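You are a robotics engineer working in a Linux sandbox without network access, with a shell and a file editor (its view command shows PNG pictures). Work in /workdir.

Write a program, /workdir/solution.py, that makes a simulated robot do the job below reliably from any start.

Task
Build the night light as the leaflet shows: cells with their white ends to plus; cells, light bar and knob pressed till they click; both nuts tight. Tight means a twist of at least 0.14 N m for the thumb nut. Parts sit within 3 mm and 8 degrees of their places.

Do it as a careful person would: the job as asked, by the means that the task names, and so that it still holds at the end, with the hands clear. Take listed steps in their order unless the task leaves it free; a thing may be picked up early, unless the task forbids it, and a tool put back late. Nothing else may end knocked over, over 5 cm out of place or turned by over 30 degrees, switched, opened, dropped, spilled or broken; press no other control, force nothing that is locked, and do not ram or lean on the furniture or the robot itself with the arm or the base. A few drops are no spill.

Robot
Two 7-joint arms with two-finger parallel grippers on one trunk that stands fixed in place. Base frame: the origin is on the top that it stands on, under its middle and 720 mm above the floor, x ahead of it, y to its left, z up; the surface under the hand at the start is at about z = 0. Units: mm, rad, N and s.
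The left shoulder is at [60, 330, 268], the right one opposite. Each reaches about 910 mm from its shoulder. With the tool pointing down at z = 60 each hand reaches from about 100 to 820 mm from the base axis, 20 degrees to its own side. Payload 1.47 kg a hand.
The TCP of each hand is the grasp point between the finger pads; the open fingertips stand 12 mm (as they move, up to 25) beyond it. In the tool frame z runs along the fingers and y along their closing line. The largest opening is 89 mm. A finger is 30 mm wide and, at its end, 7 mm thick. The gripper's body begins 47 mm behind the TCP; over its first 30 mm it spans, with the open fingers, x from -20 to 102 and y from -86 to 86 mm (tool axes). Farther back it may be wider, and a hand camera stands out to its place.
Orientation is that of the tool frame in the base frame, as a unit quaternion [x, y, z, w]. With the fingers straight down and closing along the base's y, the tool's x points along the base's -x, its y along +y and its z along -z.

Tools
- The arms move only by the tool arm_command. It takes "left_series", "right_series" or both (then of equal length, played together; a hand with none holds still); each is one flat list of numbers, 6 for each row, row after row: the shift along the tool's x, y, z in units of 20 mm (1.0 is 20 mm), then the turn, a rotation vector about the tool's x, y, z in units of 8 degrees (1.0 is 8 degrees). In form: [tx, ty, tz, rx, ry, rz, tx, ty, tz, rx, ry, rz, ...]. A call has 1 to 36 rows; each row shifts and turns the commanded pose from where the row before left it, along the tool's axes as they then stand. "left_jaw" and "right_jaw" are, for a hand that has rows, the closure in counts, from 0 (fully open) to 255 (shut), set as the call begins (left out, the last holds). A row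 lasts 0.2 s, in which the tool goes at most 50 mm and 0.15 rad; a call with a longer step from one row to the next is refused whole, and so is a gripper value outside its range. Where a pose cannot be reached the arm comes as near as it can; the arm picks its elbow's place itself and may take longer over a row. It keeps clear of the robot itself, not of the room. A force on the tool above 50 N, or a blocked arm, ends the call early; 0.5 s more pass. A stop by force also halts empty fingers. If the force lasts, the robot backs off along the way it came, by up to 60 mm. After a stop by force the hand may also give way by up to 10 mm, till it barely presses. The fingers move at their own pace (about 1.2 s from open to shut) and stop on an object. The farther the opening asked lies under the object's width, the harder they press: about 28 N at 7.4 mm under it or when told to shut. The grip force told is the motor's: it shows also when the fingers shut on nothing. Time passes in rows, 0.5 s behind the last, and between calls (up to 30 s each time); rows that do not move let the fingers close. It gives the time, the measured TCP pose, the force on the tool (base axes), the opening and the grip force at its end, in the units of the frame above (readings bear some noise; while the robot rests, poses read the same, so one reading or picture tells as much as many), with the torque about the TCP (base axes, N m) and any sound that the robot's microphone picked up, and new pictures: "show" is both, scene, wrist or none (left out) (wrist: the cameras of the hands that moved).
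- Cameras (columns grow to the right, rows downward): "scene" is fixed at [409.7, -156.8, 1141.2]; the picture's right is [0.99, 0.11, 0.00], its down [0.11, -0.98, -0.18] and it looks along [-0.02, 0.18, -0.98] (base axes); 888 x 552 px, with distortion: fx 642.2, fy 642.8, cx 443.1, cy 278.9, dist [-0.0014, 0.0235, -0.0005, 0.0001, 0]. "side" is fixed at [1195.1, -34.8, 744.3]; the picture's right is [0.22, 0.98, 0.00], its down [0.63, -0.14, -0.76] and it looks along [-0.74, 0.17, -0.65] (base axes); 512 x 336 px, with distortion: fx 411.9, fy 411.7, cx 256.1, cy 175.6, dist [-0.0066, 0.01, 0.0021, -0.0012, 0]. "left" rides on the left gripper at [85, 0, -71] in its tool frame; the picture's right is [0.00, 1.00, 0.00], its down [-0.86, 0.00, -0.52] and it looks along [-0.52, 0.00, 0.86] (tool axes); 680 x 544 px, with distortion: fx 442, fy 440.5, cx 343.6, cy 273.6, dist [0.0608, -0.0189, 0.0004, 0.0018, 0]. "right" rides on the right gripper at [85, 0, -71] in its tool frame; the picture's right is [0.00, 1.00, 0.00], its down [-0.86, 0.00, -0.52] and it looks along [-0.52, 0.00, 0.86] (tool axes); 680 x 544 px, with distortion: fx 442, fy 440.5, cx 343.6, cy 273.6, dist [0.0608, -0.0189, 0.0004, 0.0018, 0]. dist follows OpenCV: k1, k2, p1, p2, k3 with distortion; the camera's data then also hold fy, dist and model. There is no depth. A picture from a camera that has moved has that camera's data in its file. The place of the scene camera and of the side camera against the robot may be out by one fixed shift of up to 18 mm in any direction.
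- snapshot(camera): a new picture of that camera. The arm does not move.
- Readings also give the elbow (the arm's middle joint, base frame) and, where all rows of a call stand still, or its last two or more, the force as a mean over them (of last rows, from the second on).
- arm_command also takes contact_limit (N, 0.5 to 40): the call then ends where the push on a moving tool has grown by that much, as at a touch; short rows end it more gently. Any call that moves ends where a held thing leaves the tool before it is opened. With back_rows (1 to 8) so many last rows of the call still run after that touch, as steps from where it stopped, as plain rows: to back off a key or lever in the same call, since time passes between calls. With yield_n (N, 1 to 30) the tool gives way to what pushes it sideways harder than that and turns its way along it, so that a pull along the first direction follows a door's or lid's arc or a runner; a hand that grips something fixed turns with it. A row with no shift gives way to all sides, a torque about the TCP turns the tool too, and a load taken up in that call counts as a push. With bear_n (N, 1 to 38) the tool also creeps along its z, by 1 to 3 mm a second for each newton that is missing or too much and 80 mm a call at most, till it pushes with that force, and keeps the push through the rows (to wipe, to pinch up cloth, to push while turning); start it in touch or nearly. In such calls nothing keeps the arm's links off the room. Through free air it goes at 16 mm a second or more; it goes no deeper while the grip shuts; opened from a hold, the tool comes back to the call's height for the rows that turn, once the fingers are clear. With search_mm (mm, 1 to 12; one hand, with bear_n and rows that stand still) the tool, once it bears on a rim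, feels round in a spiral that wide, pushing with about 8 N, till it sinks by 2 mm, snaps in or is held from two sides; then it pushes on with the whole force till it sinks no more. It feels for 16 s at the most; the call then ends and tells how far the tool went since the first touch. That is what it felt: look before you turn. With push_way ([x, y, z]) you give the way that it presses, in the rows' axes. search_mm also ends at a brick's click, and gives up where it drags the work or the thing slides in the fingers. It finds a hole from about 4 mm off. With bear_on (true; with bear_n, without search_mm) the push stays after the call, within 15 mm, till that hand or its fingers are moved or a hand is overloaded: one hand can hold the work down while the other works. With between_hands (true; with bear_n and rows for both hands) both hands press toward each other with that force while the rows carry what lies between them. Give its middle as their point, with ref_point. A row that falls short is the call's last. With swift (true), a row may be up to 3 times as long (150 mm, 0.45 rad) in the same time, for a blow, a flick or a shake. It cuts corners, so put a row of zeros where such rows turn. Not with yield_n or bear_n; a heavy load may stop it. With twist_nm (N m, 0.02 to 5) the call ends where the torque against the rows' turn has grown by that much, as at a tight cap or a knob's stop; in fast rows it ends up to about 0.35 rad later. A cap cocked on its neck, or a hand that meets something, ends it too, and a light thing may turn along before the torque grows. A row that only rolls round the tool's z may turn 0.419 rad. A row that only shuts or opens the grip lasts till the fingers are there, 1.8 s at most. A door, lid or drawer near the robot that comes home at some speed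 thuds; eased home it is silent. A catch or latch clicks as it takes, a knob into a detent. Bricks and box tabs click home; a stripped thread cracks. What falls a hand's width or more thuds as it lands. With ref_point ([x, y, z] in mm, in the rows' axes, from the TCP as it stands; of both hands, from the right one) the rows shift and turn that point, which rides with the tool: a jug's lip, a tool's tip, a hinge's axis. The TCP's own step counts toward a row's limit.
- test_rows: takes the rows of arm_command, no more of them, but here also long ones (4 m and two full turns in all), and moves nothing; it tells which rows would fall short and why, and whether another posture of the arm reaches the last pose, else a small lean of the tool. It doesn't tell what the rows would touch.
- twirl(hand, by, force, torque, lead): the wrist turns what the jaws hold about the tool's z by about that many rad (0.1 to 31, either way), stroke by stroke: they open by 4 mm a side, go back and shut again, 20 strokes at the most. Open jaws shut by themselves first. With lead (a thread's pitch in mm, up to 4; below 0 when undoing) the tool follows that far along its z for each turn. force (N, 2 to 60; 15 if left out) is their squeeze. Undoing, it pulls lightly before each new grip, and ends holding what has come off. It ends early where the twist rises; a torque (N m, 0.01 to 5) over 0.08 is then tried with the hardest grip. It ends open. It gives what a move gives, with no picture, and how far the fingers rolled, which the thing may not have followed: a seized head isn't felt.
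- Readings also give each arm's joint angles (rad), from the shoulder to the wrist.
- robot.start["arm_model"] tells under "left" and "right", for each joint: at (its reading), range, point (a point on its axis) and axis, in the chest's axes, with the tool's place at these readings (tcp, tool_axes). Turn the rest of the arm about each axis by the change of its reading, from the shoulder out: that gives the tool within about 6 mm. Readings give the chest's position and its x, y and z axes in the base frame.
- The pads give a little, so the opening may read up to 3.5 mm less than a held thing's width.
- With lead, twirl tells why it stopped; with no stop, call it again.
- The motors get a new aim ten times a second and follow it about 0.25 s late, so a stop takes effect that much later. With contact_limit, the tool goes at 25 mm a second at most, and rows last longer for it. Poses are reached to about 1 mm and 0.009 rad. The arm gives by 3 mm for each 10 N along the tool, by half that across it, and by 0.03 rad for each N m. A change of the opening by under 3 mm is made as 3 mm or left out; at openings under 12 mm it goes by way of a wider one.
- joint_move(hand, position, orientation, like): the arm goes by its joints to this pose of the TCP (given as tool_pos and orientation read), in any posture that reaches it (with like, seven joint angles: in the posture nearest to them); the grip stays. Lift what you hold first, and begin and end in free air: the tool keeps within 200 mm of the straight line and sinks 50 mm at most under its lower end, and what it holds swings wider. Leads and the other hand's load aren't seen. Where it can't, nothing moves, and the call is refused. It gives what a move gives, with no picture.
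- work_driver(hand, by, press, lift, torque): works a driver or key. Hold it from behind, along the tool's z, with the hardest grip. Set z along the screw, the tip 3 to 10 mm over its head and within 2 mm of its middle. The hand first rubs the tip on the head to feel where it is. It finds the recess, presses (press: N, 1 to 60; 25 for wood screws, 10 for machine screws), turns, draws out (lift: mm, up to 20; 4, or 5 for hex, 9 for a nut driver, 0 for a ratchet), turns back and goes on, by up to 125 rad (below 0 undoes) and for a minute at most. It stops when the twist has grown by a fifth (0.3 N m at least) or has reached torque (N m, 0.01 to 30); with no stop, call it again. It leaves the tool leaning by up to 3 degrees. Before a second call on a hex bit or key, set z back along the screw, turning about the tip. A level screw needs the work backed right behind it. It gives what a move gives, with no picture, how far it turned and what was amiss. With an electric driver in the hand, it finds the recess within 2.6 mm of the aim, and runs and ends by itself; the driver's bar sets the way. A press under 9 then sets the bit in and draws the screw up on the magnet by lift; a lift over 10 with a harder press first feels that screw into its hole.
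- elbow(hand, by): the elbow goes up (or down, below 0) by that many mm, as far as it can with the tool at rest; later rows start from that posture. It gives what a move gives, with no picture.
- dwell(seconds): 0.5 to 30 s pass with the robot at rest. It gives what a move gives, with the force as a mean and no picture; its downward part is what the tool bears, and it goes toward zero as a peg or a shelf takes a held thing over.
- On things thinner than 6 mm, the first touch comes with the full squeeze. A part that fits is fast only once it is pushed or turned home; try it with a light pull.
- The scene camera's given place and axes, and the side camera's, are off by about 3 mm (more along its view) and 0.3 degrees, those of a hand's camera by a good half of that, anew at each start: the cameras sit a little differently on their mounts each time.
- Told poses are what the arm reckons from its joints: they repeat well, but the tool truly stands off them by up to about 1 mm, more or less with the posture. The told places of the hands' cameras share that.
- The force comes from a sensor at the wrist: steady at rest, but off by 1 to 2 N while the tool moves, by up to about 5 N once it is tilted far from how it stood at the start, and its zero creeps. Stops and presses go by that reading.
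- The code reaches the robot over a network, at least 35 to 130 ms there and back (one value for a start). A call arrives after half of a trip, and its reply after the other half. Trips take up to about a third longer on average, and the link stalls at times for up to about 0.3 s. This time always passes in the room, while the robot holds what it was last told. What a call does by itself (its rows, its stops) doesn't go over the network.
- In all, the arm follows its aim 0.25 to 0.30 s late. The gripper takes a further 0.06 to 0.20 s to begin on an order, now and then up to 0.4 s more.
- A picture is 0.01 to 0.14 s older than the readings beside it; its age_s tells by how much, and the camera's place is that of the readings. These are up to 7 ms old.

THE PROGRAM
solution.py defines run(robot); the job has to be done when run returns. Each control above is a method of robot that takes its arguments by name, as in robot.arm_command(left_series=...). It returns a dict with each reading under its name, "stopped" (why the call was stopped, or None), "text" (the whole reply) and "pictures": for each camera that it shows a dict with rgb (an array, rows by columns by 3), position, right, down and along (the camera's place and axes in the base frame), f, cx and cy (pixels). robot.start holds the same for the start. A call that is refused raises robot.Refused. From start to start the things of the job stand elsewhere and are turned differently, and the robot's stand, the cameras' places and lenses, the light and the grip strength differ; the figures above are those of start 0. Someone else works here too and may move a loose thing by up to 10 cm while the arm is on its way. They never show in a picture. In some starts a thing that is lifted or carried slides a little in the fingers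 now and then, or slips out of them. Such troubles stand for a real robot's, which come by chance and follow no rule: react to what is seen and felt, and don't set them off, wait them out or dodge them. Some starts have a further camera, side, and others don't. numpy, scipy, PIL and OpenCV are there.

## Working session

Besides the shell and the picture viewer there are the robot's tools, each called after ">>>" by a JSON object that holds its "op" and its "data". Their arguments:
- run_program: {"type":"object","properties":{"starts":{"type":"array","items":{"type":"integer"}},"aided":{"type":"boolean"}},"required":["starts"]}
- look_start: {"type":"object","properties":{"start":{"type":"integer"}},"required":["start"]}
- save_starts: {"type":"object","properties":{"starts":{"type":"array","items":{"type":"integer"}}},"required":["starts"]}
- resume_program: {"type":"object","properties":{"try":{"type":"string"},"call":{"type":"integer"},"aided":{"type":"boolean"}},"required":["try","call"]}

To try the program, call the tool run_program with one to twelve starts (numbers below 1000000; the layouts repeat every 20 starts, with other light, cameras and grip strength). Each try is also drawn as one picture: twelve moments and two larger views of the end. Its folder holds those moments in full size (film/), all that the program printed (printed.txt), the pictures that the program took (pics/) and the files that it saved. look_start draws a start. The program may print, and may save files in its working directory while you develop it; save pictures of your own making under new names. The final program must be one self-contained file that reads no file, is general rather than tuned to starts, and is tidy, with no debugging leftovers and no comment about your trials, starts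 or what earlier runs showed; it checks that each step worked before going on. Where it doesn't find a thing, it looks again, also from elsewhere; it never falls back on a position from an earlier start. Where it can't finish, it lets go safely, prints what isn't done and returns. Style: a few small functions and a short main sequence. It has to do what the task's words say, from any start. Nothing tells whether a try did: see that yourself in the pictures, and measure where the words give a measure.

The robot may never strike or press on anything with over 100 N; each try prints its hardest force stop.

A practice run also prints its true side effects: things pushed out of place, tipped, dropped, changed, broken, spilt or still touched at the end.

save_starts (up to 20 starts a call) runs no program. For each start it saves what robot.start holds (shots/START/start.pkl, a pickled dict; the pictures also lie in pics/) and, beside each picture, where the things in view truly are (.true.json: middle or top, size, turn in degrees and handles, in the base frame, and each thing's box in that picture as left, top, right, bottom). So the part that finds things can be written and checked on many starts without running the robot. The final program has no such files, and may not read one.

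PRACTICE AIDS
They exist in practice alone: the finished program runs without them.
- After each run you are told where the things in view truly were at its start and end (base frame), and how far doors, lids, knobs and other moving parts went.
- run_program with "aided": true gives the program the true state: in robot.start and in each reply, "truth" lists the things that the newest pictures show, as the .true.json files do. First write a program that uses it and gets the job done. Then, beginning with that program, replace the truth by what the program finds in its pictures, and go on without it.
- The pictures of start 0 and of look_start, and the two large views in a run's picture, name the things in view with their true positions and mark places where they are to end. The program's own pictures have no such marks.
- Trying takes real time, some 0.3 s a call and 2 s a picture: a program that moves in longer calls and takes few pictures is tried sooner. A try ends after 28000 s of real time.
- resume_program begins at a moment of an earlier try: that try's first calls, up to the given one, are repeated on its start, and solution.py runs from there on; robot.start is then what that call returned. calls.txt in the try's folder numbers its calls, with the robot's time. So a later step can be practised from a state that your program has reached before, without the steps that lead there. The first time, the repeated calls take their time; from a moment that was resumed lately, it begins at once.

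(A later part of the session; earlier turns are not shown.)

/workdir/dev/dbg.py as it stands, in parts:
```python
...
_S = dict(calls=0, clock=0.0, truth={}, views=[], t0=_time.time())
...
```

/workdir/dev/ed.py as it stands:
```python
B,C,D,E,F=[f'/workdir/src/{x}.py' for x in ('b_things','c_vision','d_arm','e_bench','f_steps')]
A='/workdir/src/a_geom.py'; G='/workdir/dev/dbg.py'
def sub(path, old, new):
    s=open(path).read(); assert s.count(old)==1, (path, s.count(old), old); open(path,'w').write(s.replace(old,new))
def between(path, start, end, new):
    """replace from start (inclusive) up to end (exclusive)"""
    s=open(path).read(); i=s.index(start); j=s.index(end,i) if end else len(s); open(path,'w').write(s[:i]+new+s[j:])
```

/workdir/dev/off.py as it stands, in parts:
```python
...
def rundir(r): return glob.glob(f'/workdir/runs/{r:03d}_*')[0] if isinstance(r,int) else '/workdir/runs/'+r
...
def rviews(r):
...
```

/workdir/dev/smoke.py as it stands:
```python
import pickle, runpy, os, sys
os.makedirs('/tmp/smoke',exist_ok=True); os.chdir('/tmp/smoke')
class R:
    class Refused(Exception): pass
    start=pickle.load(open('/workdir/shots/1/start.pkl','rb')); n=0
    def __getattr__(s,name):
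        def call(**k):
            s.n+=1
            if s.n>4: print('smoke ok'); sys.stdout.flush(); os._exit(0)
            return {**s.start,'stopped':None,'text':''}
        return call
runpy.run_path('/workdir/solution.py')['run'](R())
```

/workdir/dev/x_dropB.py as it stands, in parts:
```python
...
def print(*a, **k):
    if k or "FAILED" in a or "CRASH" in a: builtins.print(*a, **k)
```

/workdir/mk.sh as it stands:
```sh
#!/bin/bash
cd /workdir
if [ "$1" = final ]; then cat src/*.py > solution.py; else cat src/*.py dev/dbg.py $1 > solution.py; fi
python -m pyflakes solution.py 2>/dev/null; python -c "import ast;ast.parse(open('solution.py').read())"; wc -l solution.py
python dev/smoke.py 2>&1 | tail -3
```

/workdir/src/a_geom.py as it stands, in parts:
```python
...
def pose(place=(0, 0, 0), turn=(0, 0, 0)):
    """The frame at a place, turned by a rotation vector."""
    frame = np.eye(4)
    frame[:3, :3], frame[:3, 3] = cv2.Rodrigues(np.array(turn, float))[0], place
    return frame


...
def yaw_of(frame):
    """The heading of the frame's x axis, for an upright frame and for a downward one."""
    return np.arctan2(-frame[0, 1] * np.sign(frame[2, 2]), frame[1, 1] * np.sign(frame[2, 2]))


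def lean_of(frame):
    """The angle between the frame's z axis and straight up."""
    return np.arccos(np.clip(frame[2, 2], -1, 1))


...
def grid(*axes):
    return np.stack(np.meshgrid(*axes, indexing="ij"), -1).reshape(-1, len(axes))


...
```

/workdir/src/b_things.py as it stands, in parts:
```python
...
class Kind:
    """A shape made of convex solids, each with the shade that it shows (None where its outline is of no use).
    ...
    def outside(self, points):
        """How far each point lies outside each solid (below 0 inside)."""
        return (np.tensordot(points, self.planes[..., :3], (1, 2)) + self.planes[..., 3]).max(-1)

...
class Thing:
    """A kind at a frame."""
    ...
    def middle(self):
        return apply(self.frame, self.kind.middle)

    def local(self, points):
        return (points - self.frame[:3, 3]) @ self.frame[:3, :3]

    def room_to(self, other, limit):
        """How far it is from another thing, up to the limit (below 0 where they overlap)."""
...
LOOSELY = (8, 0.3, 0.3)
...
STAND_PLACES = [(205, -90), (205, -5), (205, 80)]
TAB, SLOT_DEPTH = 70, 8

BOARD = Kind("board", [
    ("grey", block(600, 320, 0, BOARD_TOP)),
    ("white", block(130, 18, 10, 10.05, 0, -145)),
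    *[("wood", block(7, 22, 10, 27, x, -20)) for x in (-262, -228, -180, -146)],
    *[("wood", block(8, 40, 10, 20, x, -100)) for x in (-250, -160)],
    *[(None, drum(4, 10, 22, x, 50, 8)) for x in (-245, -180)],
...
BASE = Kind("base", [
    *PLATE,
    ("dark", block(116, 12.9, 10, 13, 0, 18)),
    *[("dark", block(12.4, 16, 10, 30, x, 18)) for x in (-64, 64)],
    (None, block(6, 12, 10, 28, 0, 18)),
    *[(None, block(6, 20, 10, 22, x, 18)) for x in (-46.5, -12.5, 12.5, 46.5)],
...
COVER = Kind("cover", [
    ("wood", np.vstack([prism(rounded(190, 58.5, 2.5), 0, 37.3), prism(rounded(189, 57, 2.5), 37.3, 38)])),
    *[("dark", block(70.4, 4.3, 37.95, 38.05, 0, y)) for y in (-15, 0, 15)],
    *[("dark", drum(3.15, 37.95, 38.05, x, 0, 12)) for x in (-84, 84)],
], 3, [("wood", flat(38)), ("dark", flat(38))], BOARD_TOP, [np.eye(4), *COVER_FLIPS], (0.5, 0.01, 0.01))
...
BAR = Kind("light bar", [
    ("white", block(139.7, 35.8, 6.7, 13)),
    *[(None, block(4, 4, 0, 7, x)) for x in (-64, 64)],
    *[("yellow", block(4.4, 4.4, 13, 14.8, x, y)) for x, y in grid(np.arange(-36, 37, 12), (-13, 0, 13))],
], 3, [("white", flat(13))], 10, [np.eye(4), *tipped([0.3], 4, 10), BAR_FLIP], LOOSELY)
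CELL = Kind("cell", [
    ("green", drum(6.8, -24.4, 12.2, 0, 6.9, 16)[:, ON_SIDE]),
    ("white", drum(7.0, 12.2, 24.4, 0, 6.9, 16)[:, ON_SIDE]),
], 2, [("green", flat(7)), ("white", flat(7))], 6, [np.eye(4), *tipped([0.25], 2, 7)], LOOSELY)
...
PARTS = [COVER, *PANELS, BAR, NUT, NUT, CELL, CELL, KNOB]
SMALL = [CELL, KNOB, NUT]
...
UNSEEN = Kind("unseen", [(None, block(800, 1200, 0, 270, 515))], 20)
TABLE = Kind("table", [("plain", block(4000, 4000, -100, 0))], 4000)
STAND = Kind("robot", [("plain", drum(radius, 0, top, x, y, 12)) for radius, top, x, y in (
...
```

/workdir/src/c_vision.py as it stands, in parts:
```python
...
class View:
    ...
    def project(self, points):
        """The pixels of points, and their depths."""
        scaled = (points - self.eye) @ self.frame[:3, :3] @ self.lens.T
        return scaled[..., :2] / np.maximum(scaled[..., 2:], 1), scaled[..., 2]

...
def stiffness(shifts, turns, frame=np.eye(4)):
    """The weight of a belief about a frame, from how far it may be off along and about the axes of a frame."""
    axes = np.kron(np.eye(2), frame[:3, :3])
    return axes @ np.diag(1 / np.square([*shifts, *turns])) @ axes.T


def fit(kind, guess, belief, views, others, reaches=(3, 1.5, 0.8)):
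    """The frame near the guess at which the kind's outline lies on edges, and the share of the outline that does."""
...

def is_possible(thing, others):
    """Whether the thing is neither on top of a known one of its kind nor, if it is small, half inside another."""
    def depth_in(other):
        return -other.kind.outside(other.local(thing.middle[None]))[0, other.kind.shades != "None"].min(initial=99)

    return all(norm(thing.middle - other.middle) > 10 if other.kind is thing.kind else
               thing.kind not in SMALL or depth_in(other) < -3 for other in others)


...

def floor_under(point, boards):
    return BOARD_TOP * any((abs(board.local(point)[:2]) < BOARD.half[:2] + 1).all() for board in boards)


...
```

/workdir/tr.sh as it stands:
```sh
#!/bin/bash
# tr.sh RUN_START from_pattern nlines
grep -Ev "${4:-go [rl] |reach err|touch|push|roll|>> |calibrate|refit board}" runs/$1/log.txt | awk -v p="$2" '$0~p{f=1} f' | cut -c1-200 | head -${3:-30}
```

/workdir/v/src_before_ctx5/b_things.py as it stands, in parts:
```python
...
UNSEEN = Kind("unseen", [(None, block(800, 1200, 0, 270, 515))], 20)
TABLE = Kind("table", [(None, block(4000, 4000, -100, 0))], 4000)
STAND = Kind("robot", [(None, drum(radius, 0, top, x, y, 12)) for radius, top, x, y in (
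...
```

>>> {"op": "resume_program", "data": {"try": "019_start139", "call": 201, "aided": true}}

```text
start 139: the program ran to its end; ended at 517 s after 76 calls; force stops 0; side effects: none; picture: runs/024_start139/film.png
truly, at the start (base frame, mm): slotted cover middle [382.0, 75.0, 29.0], turned 67.0 degrees; forest panel middle [580.0, 305.0, 38.0], turned 90.0 degrees; mountain panel middle [495.0, 305.0, 52.0], turned 90.0 degrees; sun panel middle [408.0, 305.0, 68.0], turned 90.0 degrees; battery cell middle [536.0, -238.0, 7.0], turned -1.0 degrees; battery cell middle [356.0, -122.0, 17.0], turned 80.0 degrees; light bar middle [584.0, -152.0, 20.0], turned -25.0 degrees; thumb nut middle [440.0, -145.0, 29.0], turned 90.0 degrees; thumb nut middle [440.0, -80.0, 29.0], turned 90.0 degrees; dimmer knob middle [640.0, -56.0, 18.0], turned -38.0 degrees; night light base middle [520.0, 100.0, 39.0], turned 90.0 degrees; night light kit board middle [490.0, 100.0, 14.0], turned 90.0 degrees; night light leaflet middle [190.0, 43.0, 133.0], turned 86.0 degrees
truly, at the end (base frame, mm): slotted cover middle [416.0, 64.0, 39.0], turned 104.0 degrees; forest panel middle [580.0, 305.0, 38.0], turned 90.0 degrees; mountain panel middle [495.0, 305.0, 52.0], turned 90.0 degrees; sun panel middle [408.0, 305.0, 68.0], turned 90.0 degrees; battery cell middle [536.0, -238.0, 7.0], turned -1.0 degrees; battery cell middle [502.0, 130.0, 31.0], turned 90.0 degrees; light bar middle [502.0, 101.0, 40.0], turned -90.0 degrees; thumb nut middle [440.0, -145.0, 29.0], turned 90.0 degrees; thumb nut middle [440.0, -80.0, 29.0], turned 90.0 degrees; dimmer knob middle [640.0, -56.0, 18.0], turned -38.0 degrees
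the base was not found; not done: cover
```

```bash
cd /workdir; cat > dev/x_res.py <<'EOF'

PARTS.remove(CELL)
STEPS = STEPS[3:4]
_search = search
def search(kind, views, others):
    if kind is BASE:
        t = _S['truth']['light base'][0]; F = pose((*t['centre'][:2], 10), (0, 0, np.radians(t['yaw'])))
        return [(Thing(BASE, F), 0.9)]
    return _search(kind, views, others)
EOF
./mk.sh dev/x_res.py
```

```text
1554 solution.py
smoke ok
```

>>> {"op": "resume_program", "data": {"try": "019_start125", "call": 220, "aided": true}}

```text
start 125: the program ran to its end; ended at 692 s after 159 calls; force stops 0; side effects: none; picture: runs/025_start125/film.png
truly, at the start (base frame, mm): slotted cover middle [367.0, 35.0, 29.0], turned 106.0 degrees; forest panel middle [580.0, 205.0, 38.0], turned 90.0 degrees; mountain panel middle [495.0, 205.0, 52.0], turned 90.0 degrees; sun panel middle [410.0, 205.0, 68.0], turned 90.0 degrees; battery cell middle [527.0, -338.0, 7.0], turned -25.0 degrees; battery cell middle [380.0, -164.0, 17.0], turned -35.0 degrees; light bar middle [535.0, -162.0, 19.0], turned -169.0 degrees; thumb nut middle [440.0, -245.0, 29.0], turned 90.0 degrees; thumb nut middle [440.0, -180.0, 29.0], turned 90.0 degrees; dimmer knob middle [663.0, -213.0, 11.0], turned -98.0 degrees; night light base middle [520.0, 0.0, 39.0], turned 90.0 degrees; night light kit board middle [490.0, 0.0, 14.0], turned 90.0 degrees; night light leaflet middle [181.0, -31.0, 133.0], turned 94.0 degrees
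truly, at the end (base frame, mm): slotted cover middle [501.0, 0.0, 39.0], turned 90.0 degrees; forest panel middle [580.0, 205.0, 38.0], turned 90.0 degrees; mountain panel middle [495.0, 205.0, 52.0], turned 90.0 degrees; sun panel middle [410.0, 205.0, 68.0], turned 90.0 degrees; battery cell middle [527.0, -338.0, 7.0], turned -25.0 degrees; light bar middle [501.0, -1.0, 40.0], turned 90.0 degrees; thumb nut middle [440.0, -245.0, 29.0], turned 90.0 degrees; thumb nut middle [440.0, -180.0, 29.0], turned 90.0 degrees; dimmer knob middle [663.0, -213.0, 11.0], turned -98.0 degrees
the cover is not where it was
the cover slipped out of the fingers
the cover is not where it was
```

>>> {"op": "resume_program", "data": {"try": "019_start139", "call": 201, "aided": true}}

```text
start 139: the program ran to its end; ended at 503 s after 76 calls; force stops 0; side effects: none; picture: runs/026_start139/film.png
truly, at the start (base frame, mm): slotted cover middle [382.0, 75.0, 29.0], turned 67.0 degrees; forest panel middle [580.0, 305.0, 38.0], turned 90.0 degrees; mountain panel middle [495.0, 305.0, 52.0], turned 90.0 degrees; sun panel middle [408.0, 305.0, 68.0], turned 90.0 degrees; battery cell middle [536.0, -238.0, 7.0], turned -1.0 degrees; battery cell middle [356.0, -122.0, 17.0], turned 80.0 degrees; light bar middle [584.0, -152.0, 20.0], turned -25.0 degrees; thumb nut middle [440.0, -145.0, 29.0], turned 90.0 degrees; thumb nut middle [440.0, -80.0, 29.0], turned 90.0 degrees; dimmer knob middle [640.0, -56.0, 18.0], turned -38.0 degrees; night light base middle [520.0, 100.0, 39.0], turned 90.0 degrees; night light kit board middle [490.0, 100.0, 14.0], turned 90.0 degrees; night light leaflet middle [190.0, 43.0, 133.0], turned 86.0 degrees
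truly, at the end (base frame, mm): slotted cover middle [416.0, 64.0, 39.0], turned 104.0 degrees; forest panel middle [580.0, 305.0, 38.0], turned 90.0 degrees; mountain panel middle [495.0, 305.0, 52.0], turned 90.0 degrees; sun panel middle [408.0, 305.0, 68.0], turned 90.0 degrees; battery cell middle [536.0, -238.0, 7.0], turned -1.0 degrees; light bar middle [502.0, 101.0, 40.0], turned -90.0 degrees; thumb nut middle [440.0, -145.0, 29.0], turned 90.0 degrees; thumb nut middle [440.0, -80.0, 29.0], turned 90.0 degrees; dimmer knob middle [640.0, -56.0, 18.0], turned -38.0 degrees
the base was not found; not done: cover
```

```bash
cd /workdir; for d in 025_start125 026_start139; do ./tr.sh $d "search cover" 100 | grep -v "search [^c]" | head -24; done
```

```text
#16 407s search cover 0.60 [394.9 10.0 28.2] yaw -92.8 lean 179.7 | d [0.9 -0.0 -0.8] yaw 87 tilt 180 (3 cpu)
#16 407s search cell 0.90 [528.6 -338.7 5.9] yaw -25.3 lean 3.1 | d [1.6 -0.7 -1.1] yaw -25 tilt 0
#21 435s   refit light bar n2 0.13 [513.0 3.9 29.2] yaw 91.5 lean 3.7 | d [12.0 4.9 -10.8] yaw 90 tilt 0
#21 435s   refit base n2 0.48 [519.3 -1.0 38.9] yaw 90.0 lean 0.0 | d [0.3 0.0 -0.1] yaw 90 tilt 0
#25 440s   refit base n2 0.53 [519.0 -0.7 38.7] yaw 90.0 lean 0.0 | d [0.0 0.3 -0.3] yaw 90 tilt 0
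#25 440s   refit light bar n2 0.14 [514.3 3.8 16.7] yaw 89.6 lean 12.1 | d [13.3 4.8 -23.3] yaw 90 tilt 0
#29 447s   refit light bar n2 0.14 [512.7 4.1 28.8] yaw 91.6 lean 3.2 | d [11.7 5.1 -11.2] yaw 90 tilt 0
#29 447s   refit base n2 0.49 [519.3 -0.7 38.9] yaw 90.0 lean 0.0 | d [0.3 0.3 -0.1] yaw 90 tilt 0
#33 452s   refit base n2 0.48 [519.4 -0.6 38.7] yaw 90.0 lean 0.0 | d [0.4 0.4 -0.3] yaw 90 tilt 0
#33 452s   refit light bar n2 0.14 [514.2 3.3 18.7] yaw 90.1 lean 20.8 | d [13.2 4.3 -21.3] yaw 90 tilt 0
#37 460s   refit base n2 0.55 [519.4 -0.7 38.8] yaw 90.0 lean 0.0 | d [0.4 0.3 -0.2] yaw 90 tilt 0
#37 460s   refit light bar n2 0.72 [501.5 -13.0 41.9] yaw -89.9 lean 1.0 | d [0.5 -12.0 1.9] yaw 90 tilt 0
#41 466s   refit cover n2 0.61 [394.8 10.7 28.4] yaw -92.8 lean 179.8 | d [0.8 0.7 -0.6] yaw 87 tilt 180
#41 466s seat? cover inf miss [-106.6 11.5 -10.4]
#41 466s plan cover direct inf 
#41 466s plan cover passing 3.8 left gap 72 grip [-55.0 -0.0 -1.2] z [0.00 -0.00 1.00] tool z [-0.00 0.00 -1.00]
#44 471s !!! TROUBLE the cover is not where it was 
#50 480s   refit light bar n2 0.68 [500.8 -12.9 40.9] yaw -89.9 lean 0.1 | d [-0.2 -11.9 0.9] yaw 90 tilt 0
#50 480s   refit base n2 0.61 [518.5 -0.8 38.7] yaw 90.0 lean 0.0 | d [-0.5 0.2 -0.3] yaw 90 tilt 0
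#54 490s   refit cover n2 0.18 [398.1 9.8 29.2] yaw 88.0 lean 0.3 | d [1.1 50.8 0.2] yaw 87 tilt 180
#54 490s search cover 0.38 [396.5 -41.8 29.2] yaw 87.2 lean 0.3 | d [-0.5 -0.8 0.2] yaw 87 tilt 180
#58 503s   refit cover n2 0.42 [396.6 -41.9 29.3] yaw 87.3 lean 0.4 | d [-0.4 -0.9 0.3] yaw 87 tilt 180
#70 524s search cover 0.53 [396.7 -42.2 28.7] yaw -92.1 lean 179.8 | d [-0.3 -1.2 -0.3] yaw 87 tilt 180 (3 cpu)
#74 534s   refit cover n2 0.72 [396.4 -41.4 28.4] yaw -92.7 lean 177.6 | d [-0.6 -0.4 -0.6] yaw 87 tilt 180
#16 387s search cover 0.70 [416.5 64.2 39.0] yaw -156.7 lean 90.0 | d [0.5 0.2 0.0] yaw 104 tilt 90
#16 387s search cell 0.86 [536.3 -238.4 8.2] yaw -1.5 lean 4.2 | d [0.3 -0.4 1.2] yaw -1 tilt 0
#20 416s   refit light bar n2 0.12 [518.8 114.0 19.1] yaw -90.6 lean 6.1 | d [16.8 13.0 -20.9] yaw -90 tilt 0
#20 416s   refit base n2 0.43 [520.6 100.1 38.5] yaw 89.8 lean 0.0 | d [0.6 -0.9 -0.5] yaw 90 tilt 0
#24 421s   refit light bar n2 0.12 [519.8 115.6 17.3] yaw -92.3 lean 14.8 | d [17.8 14.6 -22.7] yaw -90 tilt 0
#24 421s   refit base n2 0.43 [520.6 100.3 38.6] yaw 89.8 lean 0.0 | d [0.6 -0.7 -0.4] yaw 90 tilt 0
#40 447s   refit light bar n2 0.10 [516.9 111.6 15.9] yaw -86.9 lean 11.5 | d [14.9 10.6 -24.1] yaw -90 tilt 0
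#40 447s   refit base n2 0.38 [519.9 100.4 38.5] yaw 89.8 lean 0.0 | d [-0.1 -0.6 -0.5] yaw 90 tilt 0
#56 471s   refit light bar n2 0.09 [517.6 112.4 14.6] yaw -86.1 lean 9.7 | d [15.6 11.4 -25.4] yaw -90 tilt 0
#56 471s   refit base n2 0.40 [520.3 99.7 38.4] yaw 89.9 lean 0.0 | d [0.3 -1.3 -0.6] yaw 90 tilt 0
#74 499s   refit light bar n2 0.12 [518.2 113.9 18.1] yaw -90.3 lean 6.4 | d [16.2 12.9 -21.9] yaw -90 tilt 0
#74 499s   refit base n2 0.42 [520.2 100.0 38.5] yaw 89.8 lean 0.0 | d [0.2 -1.0 -0.5] yaw 90 tilt 0
#74 499s !!! TROUBLE the base was not found 
#76 503s END real 148 cpu 28
```

```bash
cd /workdir; awk -F'[# ]' '$2>=74' runs/025_start125/log.txt | grep -Ev "refit (board|base|light)|reach|touch" | cut -c1-170 | head -50; cd dev; cat > n8.py <<'EOF'
from off import *
def sup(kind,F,views,O):
    return fit(kind,F,stiffness((20,20,.5),(.01,.01,.3)) if kind is COVER else stiffness((20,20,8),(.3,.3,.3)),views,O,(5,3,1.5,.8))[1]
res={}
for r in sorted(glob.glob('/workdir/runs/0[12][059]_*')):
    r=r.split('/')[-1]
    if not os.path.exists(rundir(r)+'/views.pkl'): continue
    vs=rviews(r); done=set()
    for a,b,c in zip(vs[4:],vs[5:],vs[6:]):
        for t in c.things:
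            if t.kind in (COVER,BAR) and max(norm(v.project(t.middle)[0]-(340,270)) for v in (a,b))<50 and min(a.d['gap'],b.d['gap'])>85:
                tr=[x for x in b.d['truth'] if t.kind.name.split()[-1] in x['name']]
                if not tr or norm(tr[0]['centre']-t.middle)>8: continue
                key=(t.kind.name,tuple(np.round(t.middle/10)))
                if key in done: continue
                done.add(key); O=[o for o in c.things if o is not t]; inv_=tr[0]['tilt']>150
                F=t.frame; G=F@pose(t.kind.middle*(1,1,1 if t.kind is COVER else 1.33),(pi,0,0))@pose(-t.kind.middle*(1,1,1 if t.kind is COVER else 1.33))
                if lean_of(F)>2: F,G=G,F
                res.setdefault((t.kind.name,inv_),[]).append((round(sup(t.kind,F,[a,b],O),2),round(sup(t.kind,G,[a,b],O),2)))
for k,v in res.items(): v=np.array(v); print(k,len(v),'upright',np.percentile(v[:,0],[0,10,50]),'up-inv',np.percentile(v[:,0]-v[:,1],[0,10,50,100]).round(2))
EOF
python n8.py
```

```text
#74 534s   refit cover n2 0.72 [396.4 -41.4 28.4] yaw -92.7 lean 177.6 | d [-0.6 -0.4 -0.6] yaw 87 tilt 180
#74 534s seat? cover inf miss [-104.1 -40.6 -10.4]
#74 534s plan cover direct inf 
#74 534s plan cover passing 4.4 left gap 72 grip [55.0 0.0 -1.2] z [0.00 -0.00 1.00] tool z [-0.04 0.00 -1.00]
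#76 540s    go l [402 13 94] q [0.6 0.2 0.1 2.2 0.0 0.8 -0.9] links 45
#81 548s picked cover last look 0.83 [396.0 -40.3 27.8] yaw -92.7 lean 177.7 in tool [54.1 0.0 21.7] gap 58.5 F [0.1 0.4 2.7]
#84 554s     >> stopped (left hand): the held thing left the tool; the commanded pose is now the measured one
#84 554s !!! TROUBLE the cover slipped out of the fingers 
#86 558s    go l [561 23 189] q [0.6 0.4 0.0 1.6 0.0 1.1 1.1] links 45
#89 563s    go l [543 -43 189] q [0.7 0.5 0.0 1.5 -0.0 1.2 -0.4] links 45
#91 566s    go l [376 -79 171] q [0.9 0.2 0.0 2.0 -0.0 1.0 -1.2] links 45
#93 570s    go l [359 -18 171] q [0.7 0.0 0.1 2.2 -0.0 0.9 -2.8] links 45
#94 571s   refit cover n2 0.40 [396.9 -42.5 29.2] yaw 87.6 lean 0.1 | d [0.9 -0.5 0.2] yaw 88 tilt 180
#94 571s search cover 0.65 [404.0 -55.7 19.8] yaw -92.5 lean 161.7 | d [8.0 -13.7 -9.2] yaw 88 tilt 180
#95 582s    go l [382 -17 164] q [0.8 0.1 0.0 2.1 -0.0 0.9 2.9] links 45
#97 589s    go l [365 -78 164] q [0.9 0.2 0.0 2.0 -0.0 1.0 -1.7] links 45
#98 589s   refit cover n2 0.59 [403.9 -54.5 19.8] yaw -92.5 lean 161.6 | d [7.9 -12.5 -9.2] yaw 88 tilt 180
#98 589s seat? cover inf miss [-96.6 -53.7 -19.3]
#98 589s plan cover direct inf 
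#98 589s plan cover passing 6.4 left gap 72 grip [-55.0 2.3 3.0] z [0.00 -0.25 0.97] tool z [0.07 -0.01 -1.00]
#100 593s    go l [395 -109 81] q [0.9 0.4 0.0 1.9 -0.1 0.7 -0.6] links 45
#101 594s !!! TROUBLE the cover is not where it was 
#103 597s    go l [543 -43 190] q [0.7 0.5 -0.0 1.5 0.0 1.2 -0.4] links 45
#106 601s    go l [440 -46 169] q [0.9 0.2 -0.0 1.9 -0.4 0.9 -1.5] links 45
#108 604s    go l [329 -97 144] q [1.2 0.2 -0.0 2.0 -0.4 0.9 -1.3] links 45
#110 607s    go l [425 -93 164] q [0.9 0.4 -0.0 1.8 0.0 1.0 -0.2] links 45
#111 607s   refit cover n2 0.25 [409.0 -54.2 24.3] yaw 86.0 lean 13.2 | d [13.0 -12.2 -4.7] yaw 88 tilt 180
#111 607s search cover 0.36 [396.9 -41.7 29.4] yaw 87.7 lean 0.2 | d [0.9 0.3 0.4] yaw 88 tilt 180
#112 611s    go l [397 -86 173] q [0.8 0.3 0.1 1.9 -0.0 1.0 -0.7] links 45
#114 615s    go l [352 -42 173] q [0.8 0.1 0.1 2.1 -0.0 1.0 -2.2] links 45
#115 616s   refit cover n2 0.69 [396.7 -42.7 28.5] yaw -92.4 lean 180.0 | d [0.7 -0.7 -0.5] yaw 88 tilt 180
#115 616s seat? cover inf miss [-104.4 -42.0 -10.5]
#115 616s plan cover direct inf 
#115 616s plan cover passing 3.9 left gap 72 grip [55.0 0.0 -1.2] z [0.00 -0.00 1.00] tool z [0.00 -0.00 -1.00]
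#117 620s    go l [399 12 94] q [0.7 0.2 0.0 2.2 0.0 0.7 -0.9] links 45
#124 630s picked cover last look 0.92 [396.5 -40.9 27.9] yaw -92.5 lean 179.8 in tool [54.7 0.0 19.5] gap 57.7 F [-0.5 0.4 1.1]
#130 640s    go l [440 -80 300] q [0.4 0.1 0.1 2.3 1.9 1.3 -2.4] links 45
#134 647s    go r [440 -162 355] q [0.4 -0.1 -0.6 2.4 1.4 1.7 0.9] links 45
#138 654s picked cover last look 0.70 [440.1 -98.2 355.4] yaw -90.0 lean 90.1 in tool [0.1 0.0 18.0] gap 57.7 F [0.2 0.6 0.8]
#140 657s released
#143 663s    go l [260 470 420] q [0.6 -1.0 -0.5 2.0 -0.4 2.0 0.7] links 45
#143 663s handed over
#145 667s    go r [456 -1 136] q [0.7 0.3 0.0 2.0 -0.0 0.9 -0.9] links 45
#146 668s   held 0.65 in tool [0.6 0.0 21.8] turn [-0.0 0.2 -0.0] [455.9 -0.2 113.8] yaw 90.0 lean 0.0 | d [0.9 -1.2 -1.2] yaw 90 tilt 0
#147 669s    go r [501 -2 124] q [0.6 0.4 0.0 1.9 -0.0 0.9 -0.9] links 45
#148 669s   held 0.71 in tool [0.5 -0.0 21.7] turn [0.0 0.1 -0.0] [500.4 -1.5 101.6] yaw 90.0 lean 0.2 | d [0.4 -1.5 -0.4] yaw 90 tilt 0
#150 677s     >> stopped in row 30 (right hand): the force on the tool changed by as much as was asked; the commanded pose now lies on the row's line, as far along as the
#152 680s released
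#153 682s    go r [540 21 182] q [0.6 0.5 0.0 1.6 -0.0 1.1 0.1] links 45
#156 686s    go r [544 -75 163] q [0.4 0.4 0.0 1.8 0.3 1.1 1.3] links 45
('light bar', False) 53 upright [0.   0.63 0.86] up-inv [-0.34 -0.12 -0.03  0.18]
('cover', False) 24 upright [0.71  0.743 0.84 ] up-inv [0.02 0.07 0.1  0.2 ]
('light bar', True) 1 upright [0.41 0.41 0.41] up-inv [-0.43 -0.43 -0.43 -0.43]
('cover', True) 9 upright [0.17  0.178 0.4  ] up-inv [-0.24 -0.22 -0.13 -0.09]
```

```bash
cd /workdir; PYTHONPATH=dev python - <<'EOF'
from ed import *
between(C,'def is_possible','def floor_under','''def is_possible(thing, other):
    """Whether the thing can be there beside the other one: not the same, not sunk in, nor small and half inside it."""
    if other.kind is thing.kind:
        return norm(thing.middle - other.middle) > 10
    if other.kind in (TABLE, BOARD) and thing.room_to(other, 0) < -6:
        return False
    gaps = other.kind.outside(other.local(thing.middle[None]))[0, other.kind.shades != "None"]
    return thing.kind not in SMALL or gaps.min(initial=99) > 3


def settle(kind, guesses, views, others, reaches):
    """The best fit from these guesses, as a thing, and its support.

    The first guess is trusted a little more, and a part that hides its marked top less.
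    """
    def tried(guess, play=kind.play, bonus=0.0, reaches=reaches):
        belief = stiffness((20, 20, play[0]), (*play[1:], 0.3), pose(turn=(0, 0, yaw_of(guess))))
        frame, support = fit(kind, guess, belief, views, others, reaches)
        support *= all(is_possible(Thing(kind, frame), other) for other in others)
        return support + bonus - {BAR: 0.25, COVER: 0.04}.get(kind, 0) * (lean_of(frame) > 1), Thing(kind, frame), support

    fits = [tried(guesses[0], bonus=0.03, reaches=reaches[-2:]), tried(guesses[0], bonus=0.03), *map(tried, guesses[1:])]
    best = max(fits, key=first)
    if kind is BAR:
        best = max(best, *(tried(best[1].frame @ pose((shift, 0, 0))) for shift in (-LED_PITCH, LED_PITCH)), key=first)
    if kind in PARTS:
        best = max(best, tried(best[1].frame, LOOSELY, -0.05), key=first)
    return best[1:]


''')
sub(B,'TABLE = Kind("table", [("plain",','TABLE = Kind("table", [(None,')
sub(B,'grid(np.arange(-36, 37, 12), (-13, 0, 13))','grid(np.arange(-3, 4) * LED_PITCH, (-13, 0, 13))')
sub(B,'TAB, SLOT_DEPTH = 70, 8','TAB, SLOT_DEPTH, LED_PITCH = 70, 8, 12')
EOF
cat > dev/x_res.py <<'EOF'

PARTS.remove(CELL)
STEPS = STEPS[3:4]
_search = search
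def search(kind, views, others):
    if kind is BASE or (kind is BAR and STEPS[0][0] is not BAR):
        t = _S['truth']['light base'][0]; F = pose((*t['centre'][:2], 10), (0, 0, np.radians(t['yaw'])))
        return [(Thing(kind, F if kind is BASE else F @ pose((0, 18, 23))), 0.9)]
    return _search(kind, views, others)
EOF
./mk.sh dev/x_res.py
```

```text
1556 solution.py
smoke ok
```

>>> {"op": "resume_program", "data": {"try": "019_start139", "call": 201, "aided": true}}

```text
start 139: the program ran to its end; ended at 543 s after 98 calls; force stops 0; side effects: none; picture: runs/027_start139/film.png
truly, at the start (base frame, mm): slotted cover middle [382.0, 75.0, 29.0], turned 67.0 degrees; forest panel middle [580.0, 305.0, 38.0], turned 90.0 degrees; mountain panel middle [495.0, 305.0, 52.0], turned 90.0 degrees; sun panel middle [408.0, 305.0, 68.0], turned 90.0 degrees; battery cell middle [536.0, -238.0, 7.0], turned -1.0 degrees; battery cell middle [356.0, -122.0, 17.0], turned 80.0 degrees; light bar middle [584.0, -152.0, 20.0], turned -25.0 degrees; thumb nut middle [440.0, -145.0, 29.0], turned 90.0 degrees; thumb nut middle [440.0, -80.0, 29.0], turned 90.0 degrees; dimmer knob middle [640.0, -56.0, 18.0], turned -38.0 degrees; night light base middle [520.0, 100.0, 39.0], turned 90.0 degrees; night light kit board middle [490.0, 100.0, 14.0], turned 90.0 degrees; night light leaflet middle [190.0, 43.0, 133.0], turned 86.0 degrees
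truly, at the end (base frame, mm): slotted cover middle [502.0, 100.0, 39.0], turned 90.0 degrees; forest panel middle [580.0, 305.0, 38.0], turned 90.0 degrees; mountain panel middle [495.0, 305.0, 52.0], turned 90.0 degrees; sun panel middle [408.0, 305.0, 68.0], turned 90.0 degrees; battery cell middle [536.0, -238.0, 7.0], turned -1.0 degrees; light bar middle [502.0, 100.0, 40.0], turned -90.0 degrees; thumb nut middle [440.0, -145.0, 29.0], turned 90.0 degrees; thumb nut middle [440.0, -80.0, 29.0], turned 90.0 degrees; dimmer knob middle [640.0, -56.0, 18.0], turned -38.0 degrees
the cover is not where it was
```

```bash
cd /workdir; sed -i 's/STEPS\[3:4\]/STEPS[2:3]/' dev/x_res.py; ./mk.sh dev/x_res.py
```

```text
1556 solution.py
smoke ok
```

>>> {"op": "resume_program", "data": {"try": "019_start122", "call": 135, "aided": true}}

```text
start 122: the program ran to its end; ended at 386 s after 74 calls; force stops 0; side effects: nl knob on the floor; picture: runs/028_start122/film.png
truly, at the start (base frame, mm): slotted cover middle [359.0, 115.0, 29.0], turned -123.0 degrees; forest panel middle [626.0, 88.0, 38.0], turned 45.0 degrees; mountain panel middle [566.0, 148.0, 52.0], turned 45.0 degrees; sun panel middle [505.0, 210.0, 68.0], turned 45.0 degrees; battery cell middle [194.0, -252.0, 7.0], turned -152.0 degrees; battery cell middle [83.0, -167.0, 7.0], turned 137.0 degrees; light bar middle [329.0, -254.0, 20.0], turned -11.0 degrees; thumb nut middle [209.0, -131.0, 29.0], turned 45.0 degrees; thumb nut middle [255.0, -85.0, 29.0], turned 45.0 degrees; dimmer knob middle [425.0, -226.0, 12.0], turned -166.0 degrees; night light base middle [438.0, -14.0, 39.0], turned 45.0 degrees; night light kit board middle [417.0, 7.0, 14.0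], turned 45.0 degrees; night light leaflet middle [257.0, 278.0, 133.0], turned 44.0 degrees
truly, at the end (base frame, mm): slotted cover middle [359.0, 115.0, 29.0], turned -122.0 degrees; forest panel middle [626.0, 88.0, 38.0], turned 45.0 degrees; mountain panel middle [566.0, 148.0, 52.0], turned 45.0 degrees; sun panel middle [505.0, 210.0, 68.0], turned 45.0 degrees; battery cell middle [444.0, 19.0, 31.0], turned 45.0 degrees; battery cell middle [83.0, -167.0, 7.0], turned 137.0 degrees; light bar middle [390.0, -212.0, 17.0], turned 24.0 degrees; thumb nut middle [209.0, -131.0, 29.0], turned 45.0 degrees; thumb nut middle [255.0, -85.0, 29.0], turned 45.0 degrees; dimmer knob middle [665.0, -582.0, -712.0], turned 152.0 degrees; night light leaflet middle [257.0, 278.0, 133.0], turned 44.0 degrees
the knob was not found; not done: light bar
```

```bash
cd /workdir; ./tr.sh 027_start139 "search cover" 100 | grep -Ev "search (sun|mou|for|thu|kno|cell)|refit base" | head -24;  ./tr.sh 028_start122 "search light" 100 | grep -Ev "search (sun|mou|for|thu|kno|cell)|refit base" | head -30
```

```text
#16 388s search cover 0.70 [416.4 64.2 39.0] yaw -136.8 lean 90.1 | d [0.4 0.2 -0.0] yaw 104 tilt 90
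#20 410s   refit light bar n2 0.89 [502.6 100.2 39.6] yaw 89.7 lean 0.3 | d [0.6 -0.8 -0.4] yaw -90 tilt 0
#24 417s   refit cover n2 0.60 [415.6 64.0 38.2] yaw -144.7 lean 90.1 | d [-0.4 -0.0 -0.8] yaw 104 tilt 90
#24 417s seat? cover inf miss [-86.9 -36.4 -0.3]
#24 417s plan cover direct inf 
#24 417s plan cover passing 3.8 left gap 51 grip [-55.0 -33.0 19.0] z [0.00 1.00 0.00] tool z [0.00 -0.00 -1.00]
#30 428s picked cover last look 0.76 [415.7 63.6 38.4] yaw -170.9 lean 90.0 in tool [-54.9 0.0 32.8] gap 37.7 F [-0.2 -0.4 1.1]
#38 441s !!! TROUBLE the cover is not where it was 
#46 454s released
#51 462s   refit light bar n2 0.91 [502.7 100.4 39.9] yaw 89.8 lean 0.7 | d [0.7 -0.6 -0.1] yaw -90 tilt 0
#55 469s   refit cover n2 0.73 [417.3 61.1 38.9] yaw -18.0 lean 90.1 | d [0.3 -0.9 -0.1] yaw 103 tilt 90
#55 469s seat? cover inf miss [-85.7 -39.3 0.5]
#55 469s plan cover direct inf 
#55 469s plan cover passing 4.0 left gap 51 grip [-55.0 -33.0 19.0] z [0.00 1.00 0.00] tool z [0.00 0.00 -1.00]
#64 484s picked cover last look 0.76 [416.8 61.0 38.7] yaw -85.1 lean 90.1 in tool [-55.0 0.0 32.1] gap 37.7 F [-0.7 -0.1 1.6]
#75 502s picked cover last look 0.59 [424.7 -21.6 147.8] yaw 179.8 lean 45.0 in tool [0.1 0.0 18.3] gap 57.7 F [0.3 -0.6 0.1]
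#77 506s released
#79 509s handed over
#83 517s   held 0.65 in tool [-0.2 -0.0 18.5] turn [-0.1 0.0 -0.0] [458.2 100.1 117.3] yaw 89.6 lean 0.2 | d [-0.8 0.1 0.3] yaw 90 tilt 1
#85 519s   held 0.72 in tool [-0.3 -0.0 18.5] turn [-0.0 -0.0 -0.0] [501.8 100.8 102.4] yaw 89.6 lean 0.2 | d [-1.2 0.8 0.4] yaw 90 tilt 1
#91 531s released
#96 538s   refit light bar n2 0.00 [501.9 99.6 40.4] yaw 89.8 lean 0.7 | d [-0.1 -0.4 0.4] yaw -90 tilt 0
#96 538s   refit cover n2 0.87 [501.7 100.3 40.0] yaw 89.6 lean 0.2 | d [-0.3 0.3 1.0] yaw 90 tilt 0
#96 538s seat? cover 1.0 miss [-0.1 0.7 1.0]
#16 264s search light bar 0.91 [392.6 -212.9 18.6] yaw 23.9 lean 169.1 | d [2.6 -0.9 1.6] yaw 24 tilt 180 (3 cpu)
#20 295s   refit cell n2 0.89 [445.2 19.0 30.0] yaw 45.5 lean 7.5 | d [1.2 -0.0 -1.0] yaw 45 tilt 20
#26 305s   refit knob n2 0.16 [309.1 106.6 18.4] yaw -134.3 lean 87.8 | d [-355.9 688.6 730.4] yaw 152 tilt 0
#33 316s   refit cell n2 0.86 [445.3 18.9 30.0] yaw 45.3 lean 0.6 | d [1.3 -0.1 -1.0] yaw 45 tilt 20
#33 316s   refit knob n2 0.12 [456.4 75.2 24.0] yaw -89.5 lean 92.0 | d [-208.6 657.2 736.0] yaw 152 tilt 0
#72 380s !!! TROUBLE the knob was not found 
#74 386s END real 392 cpu 35
```

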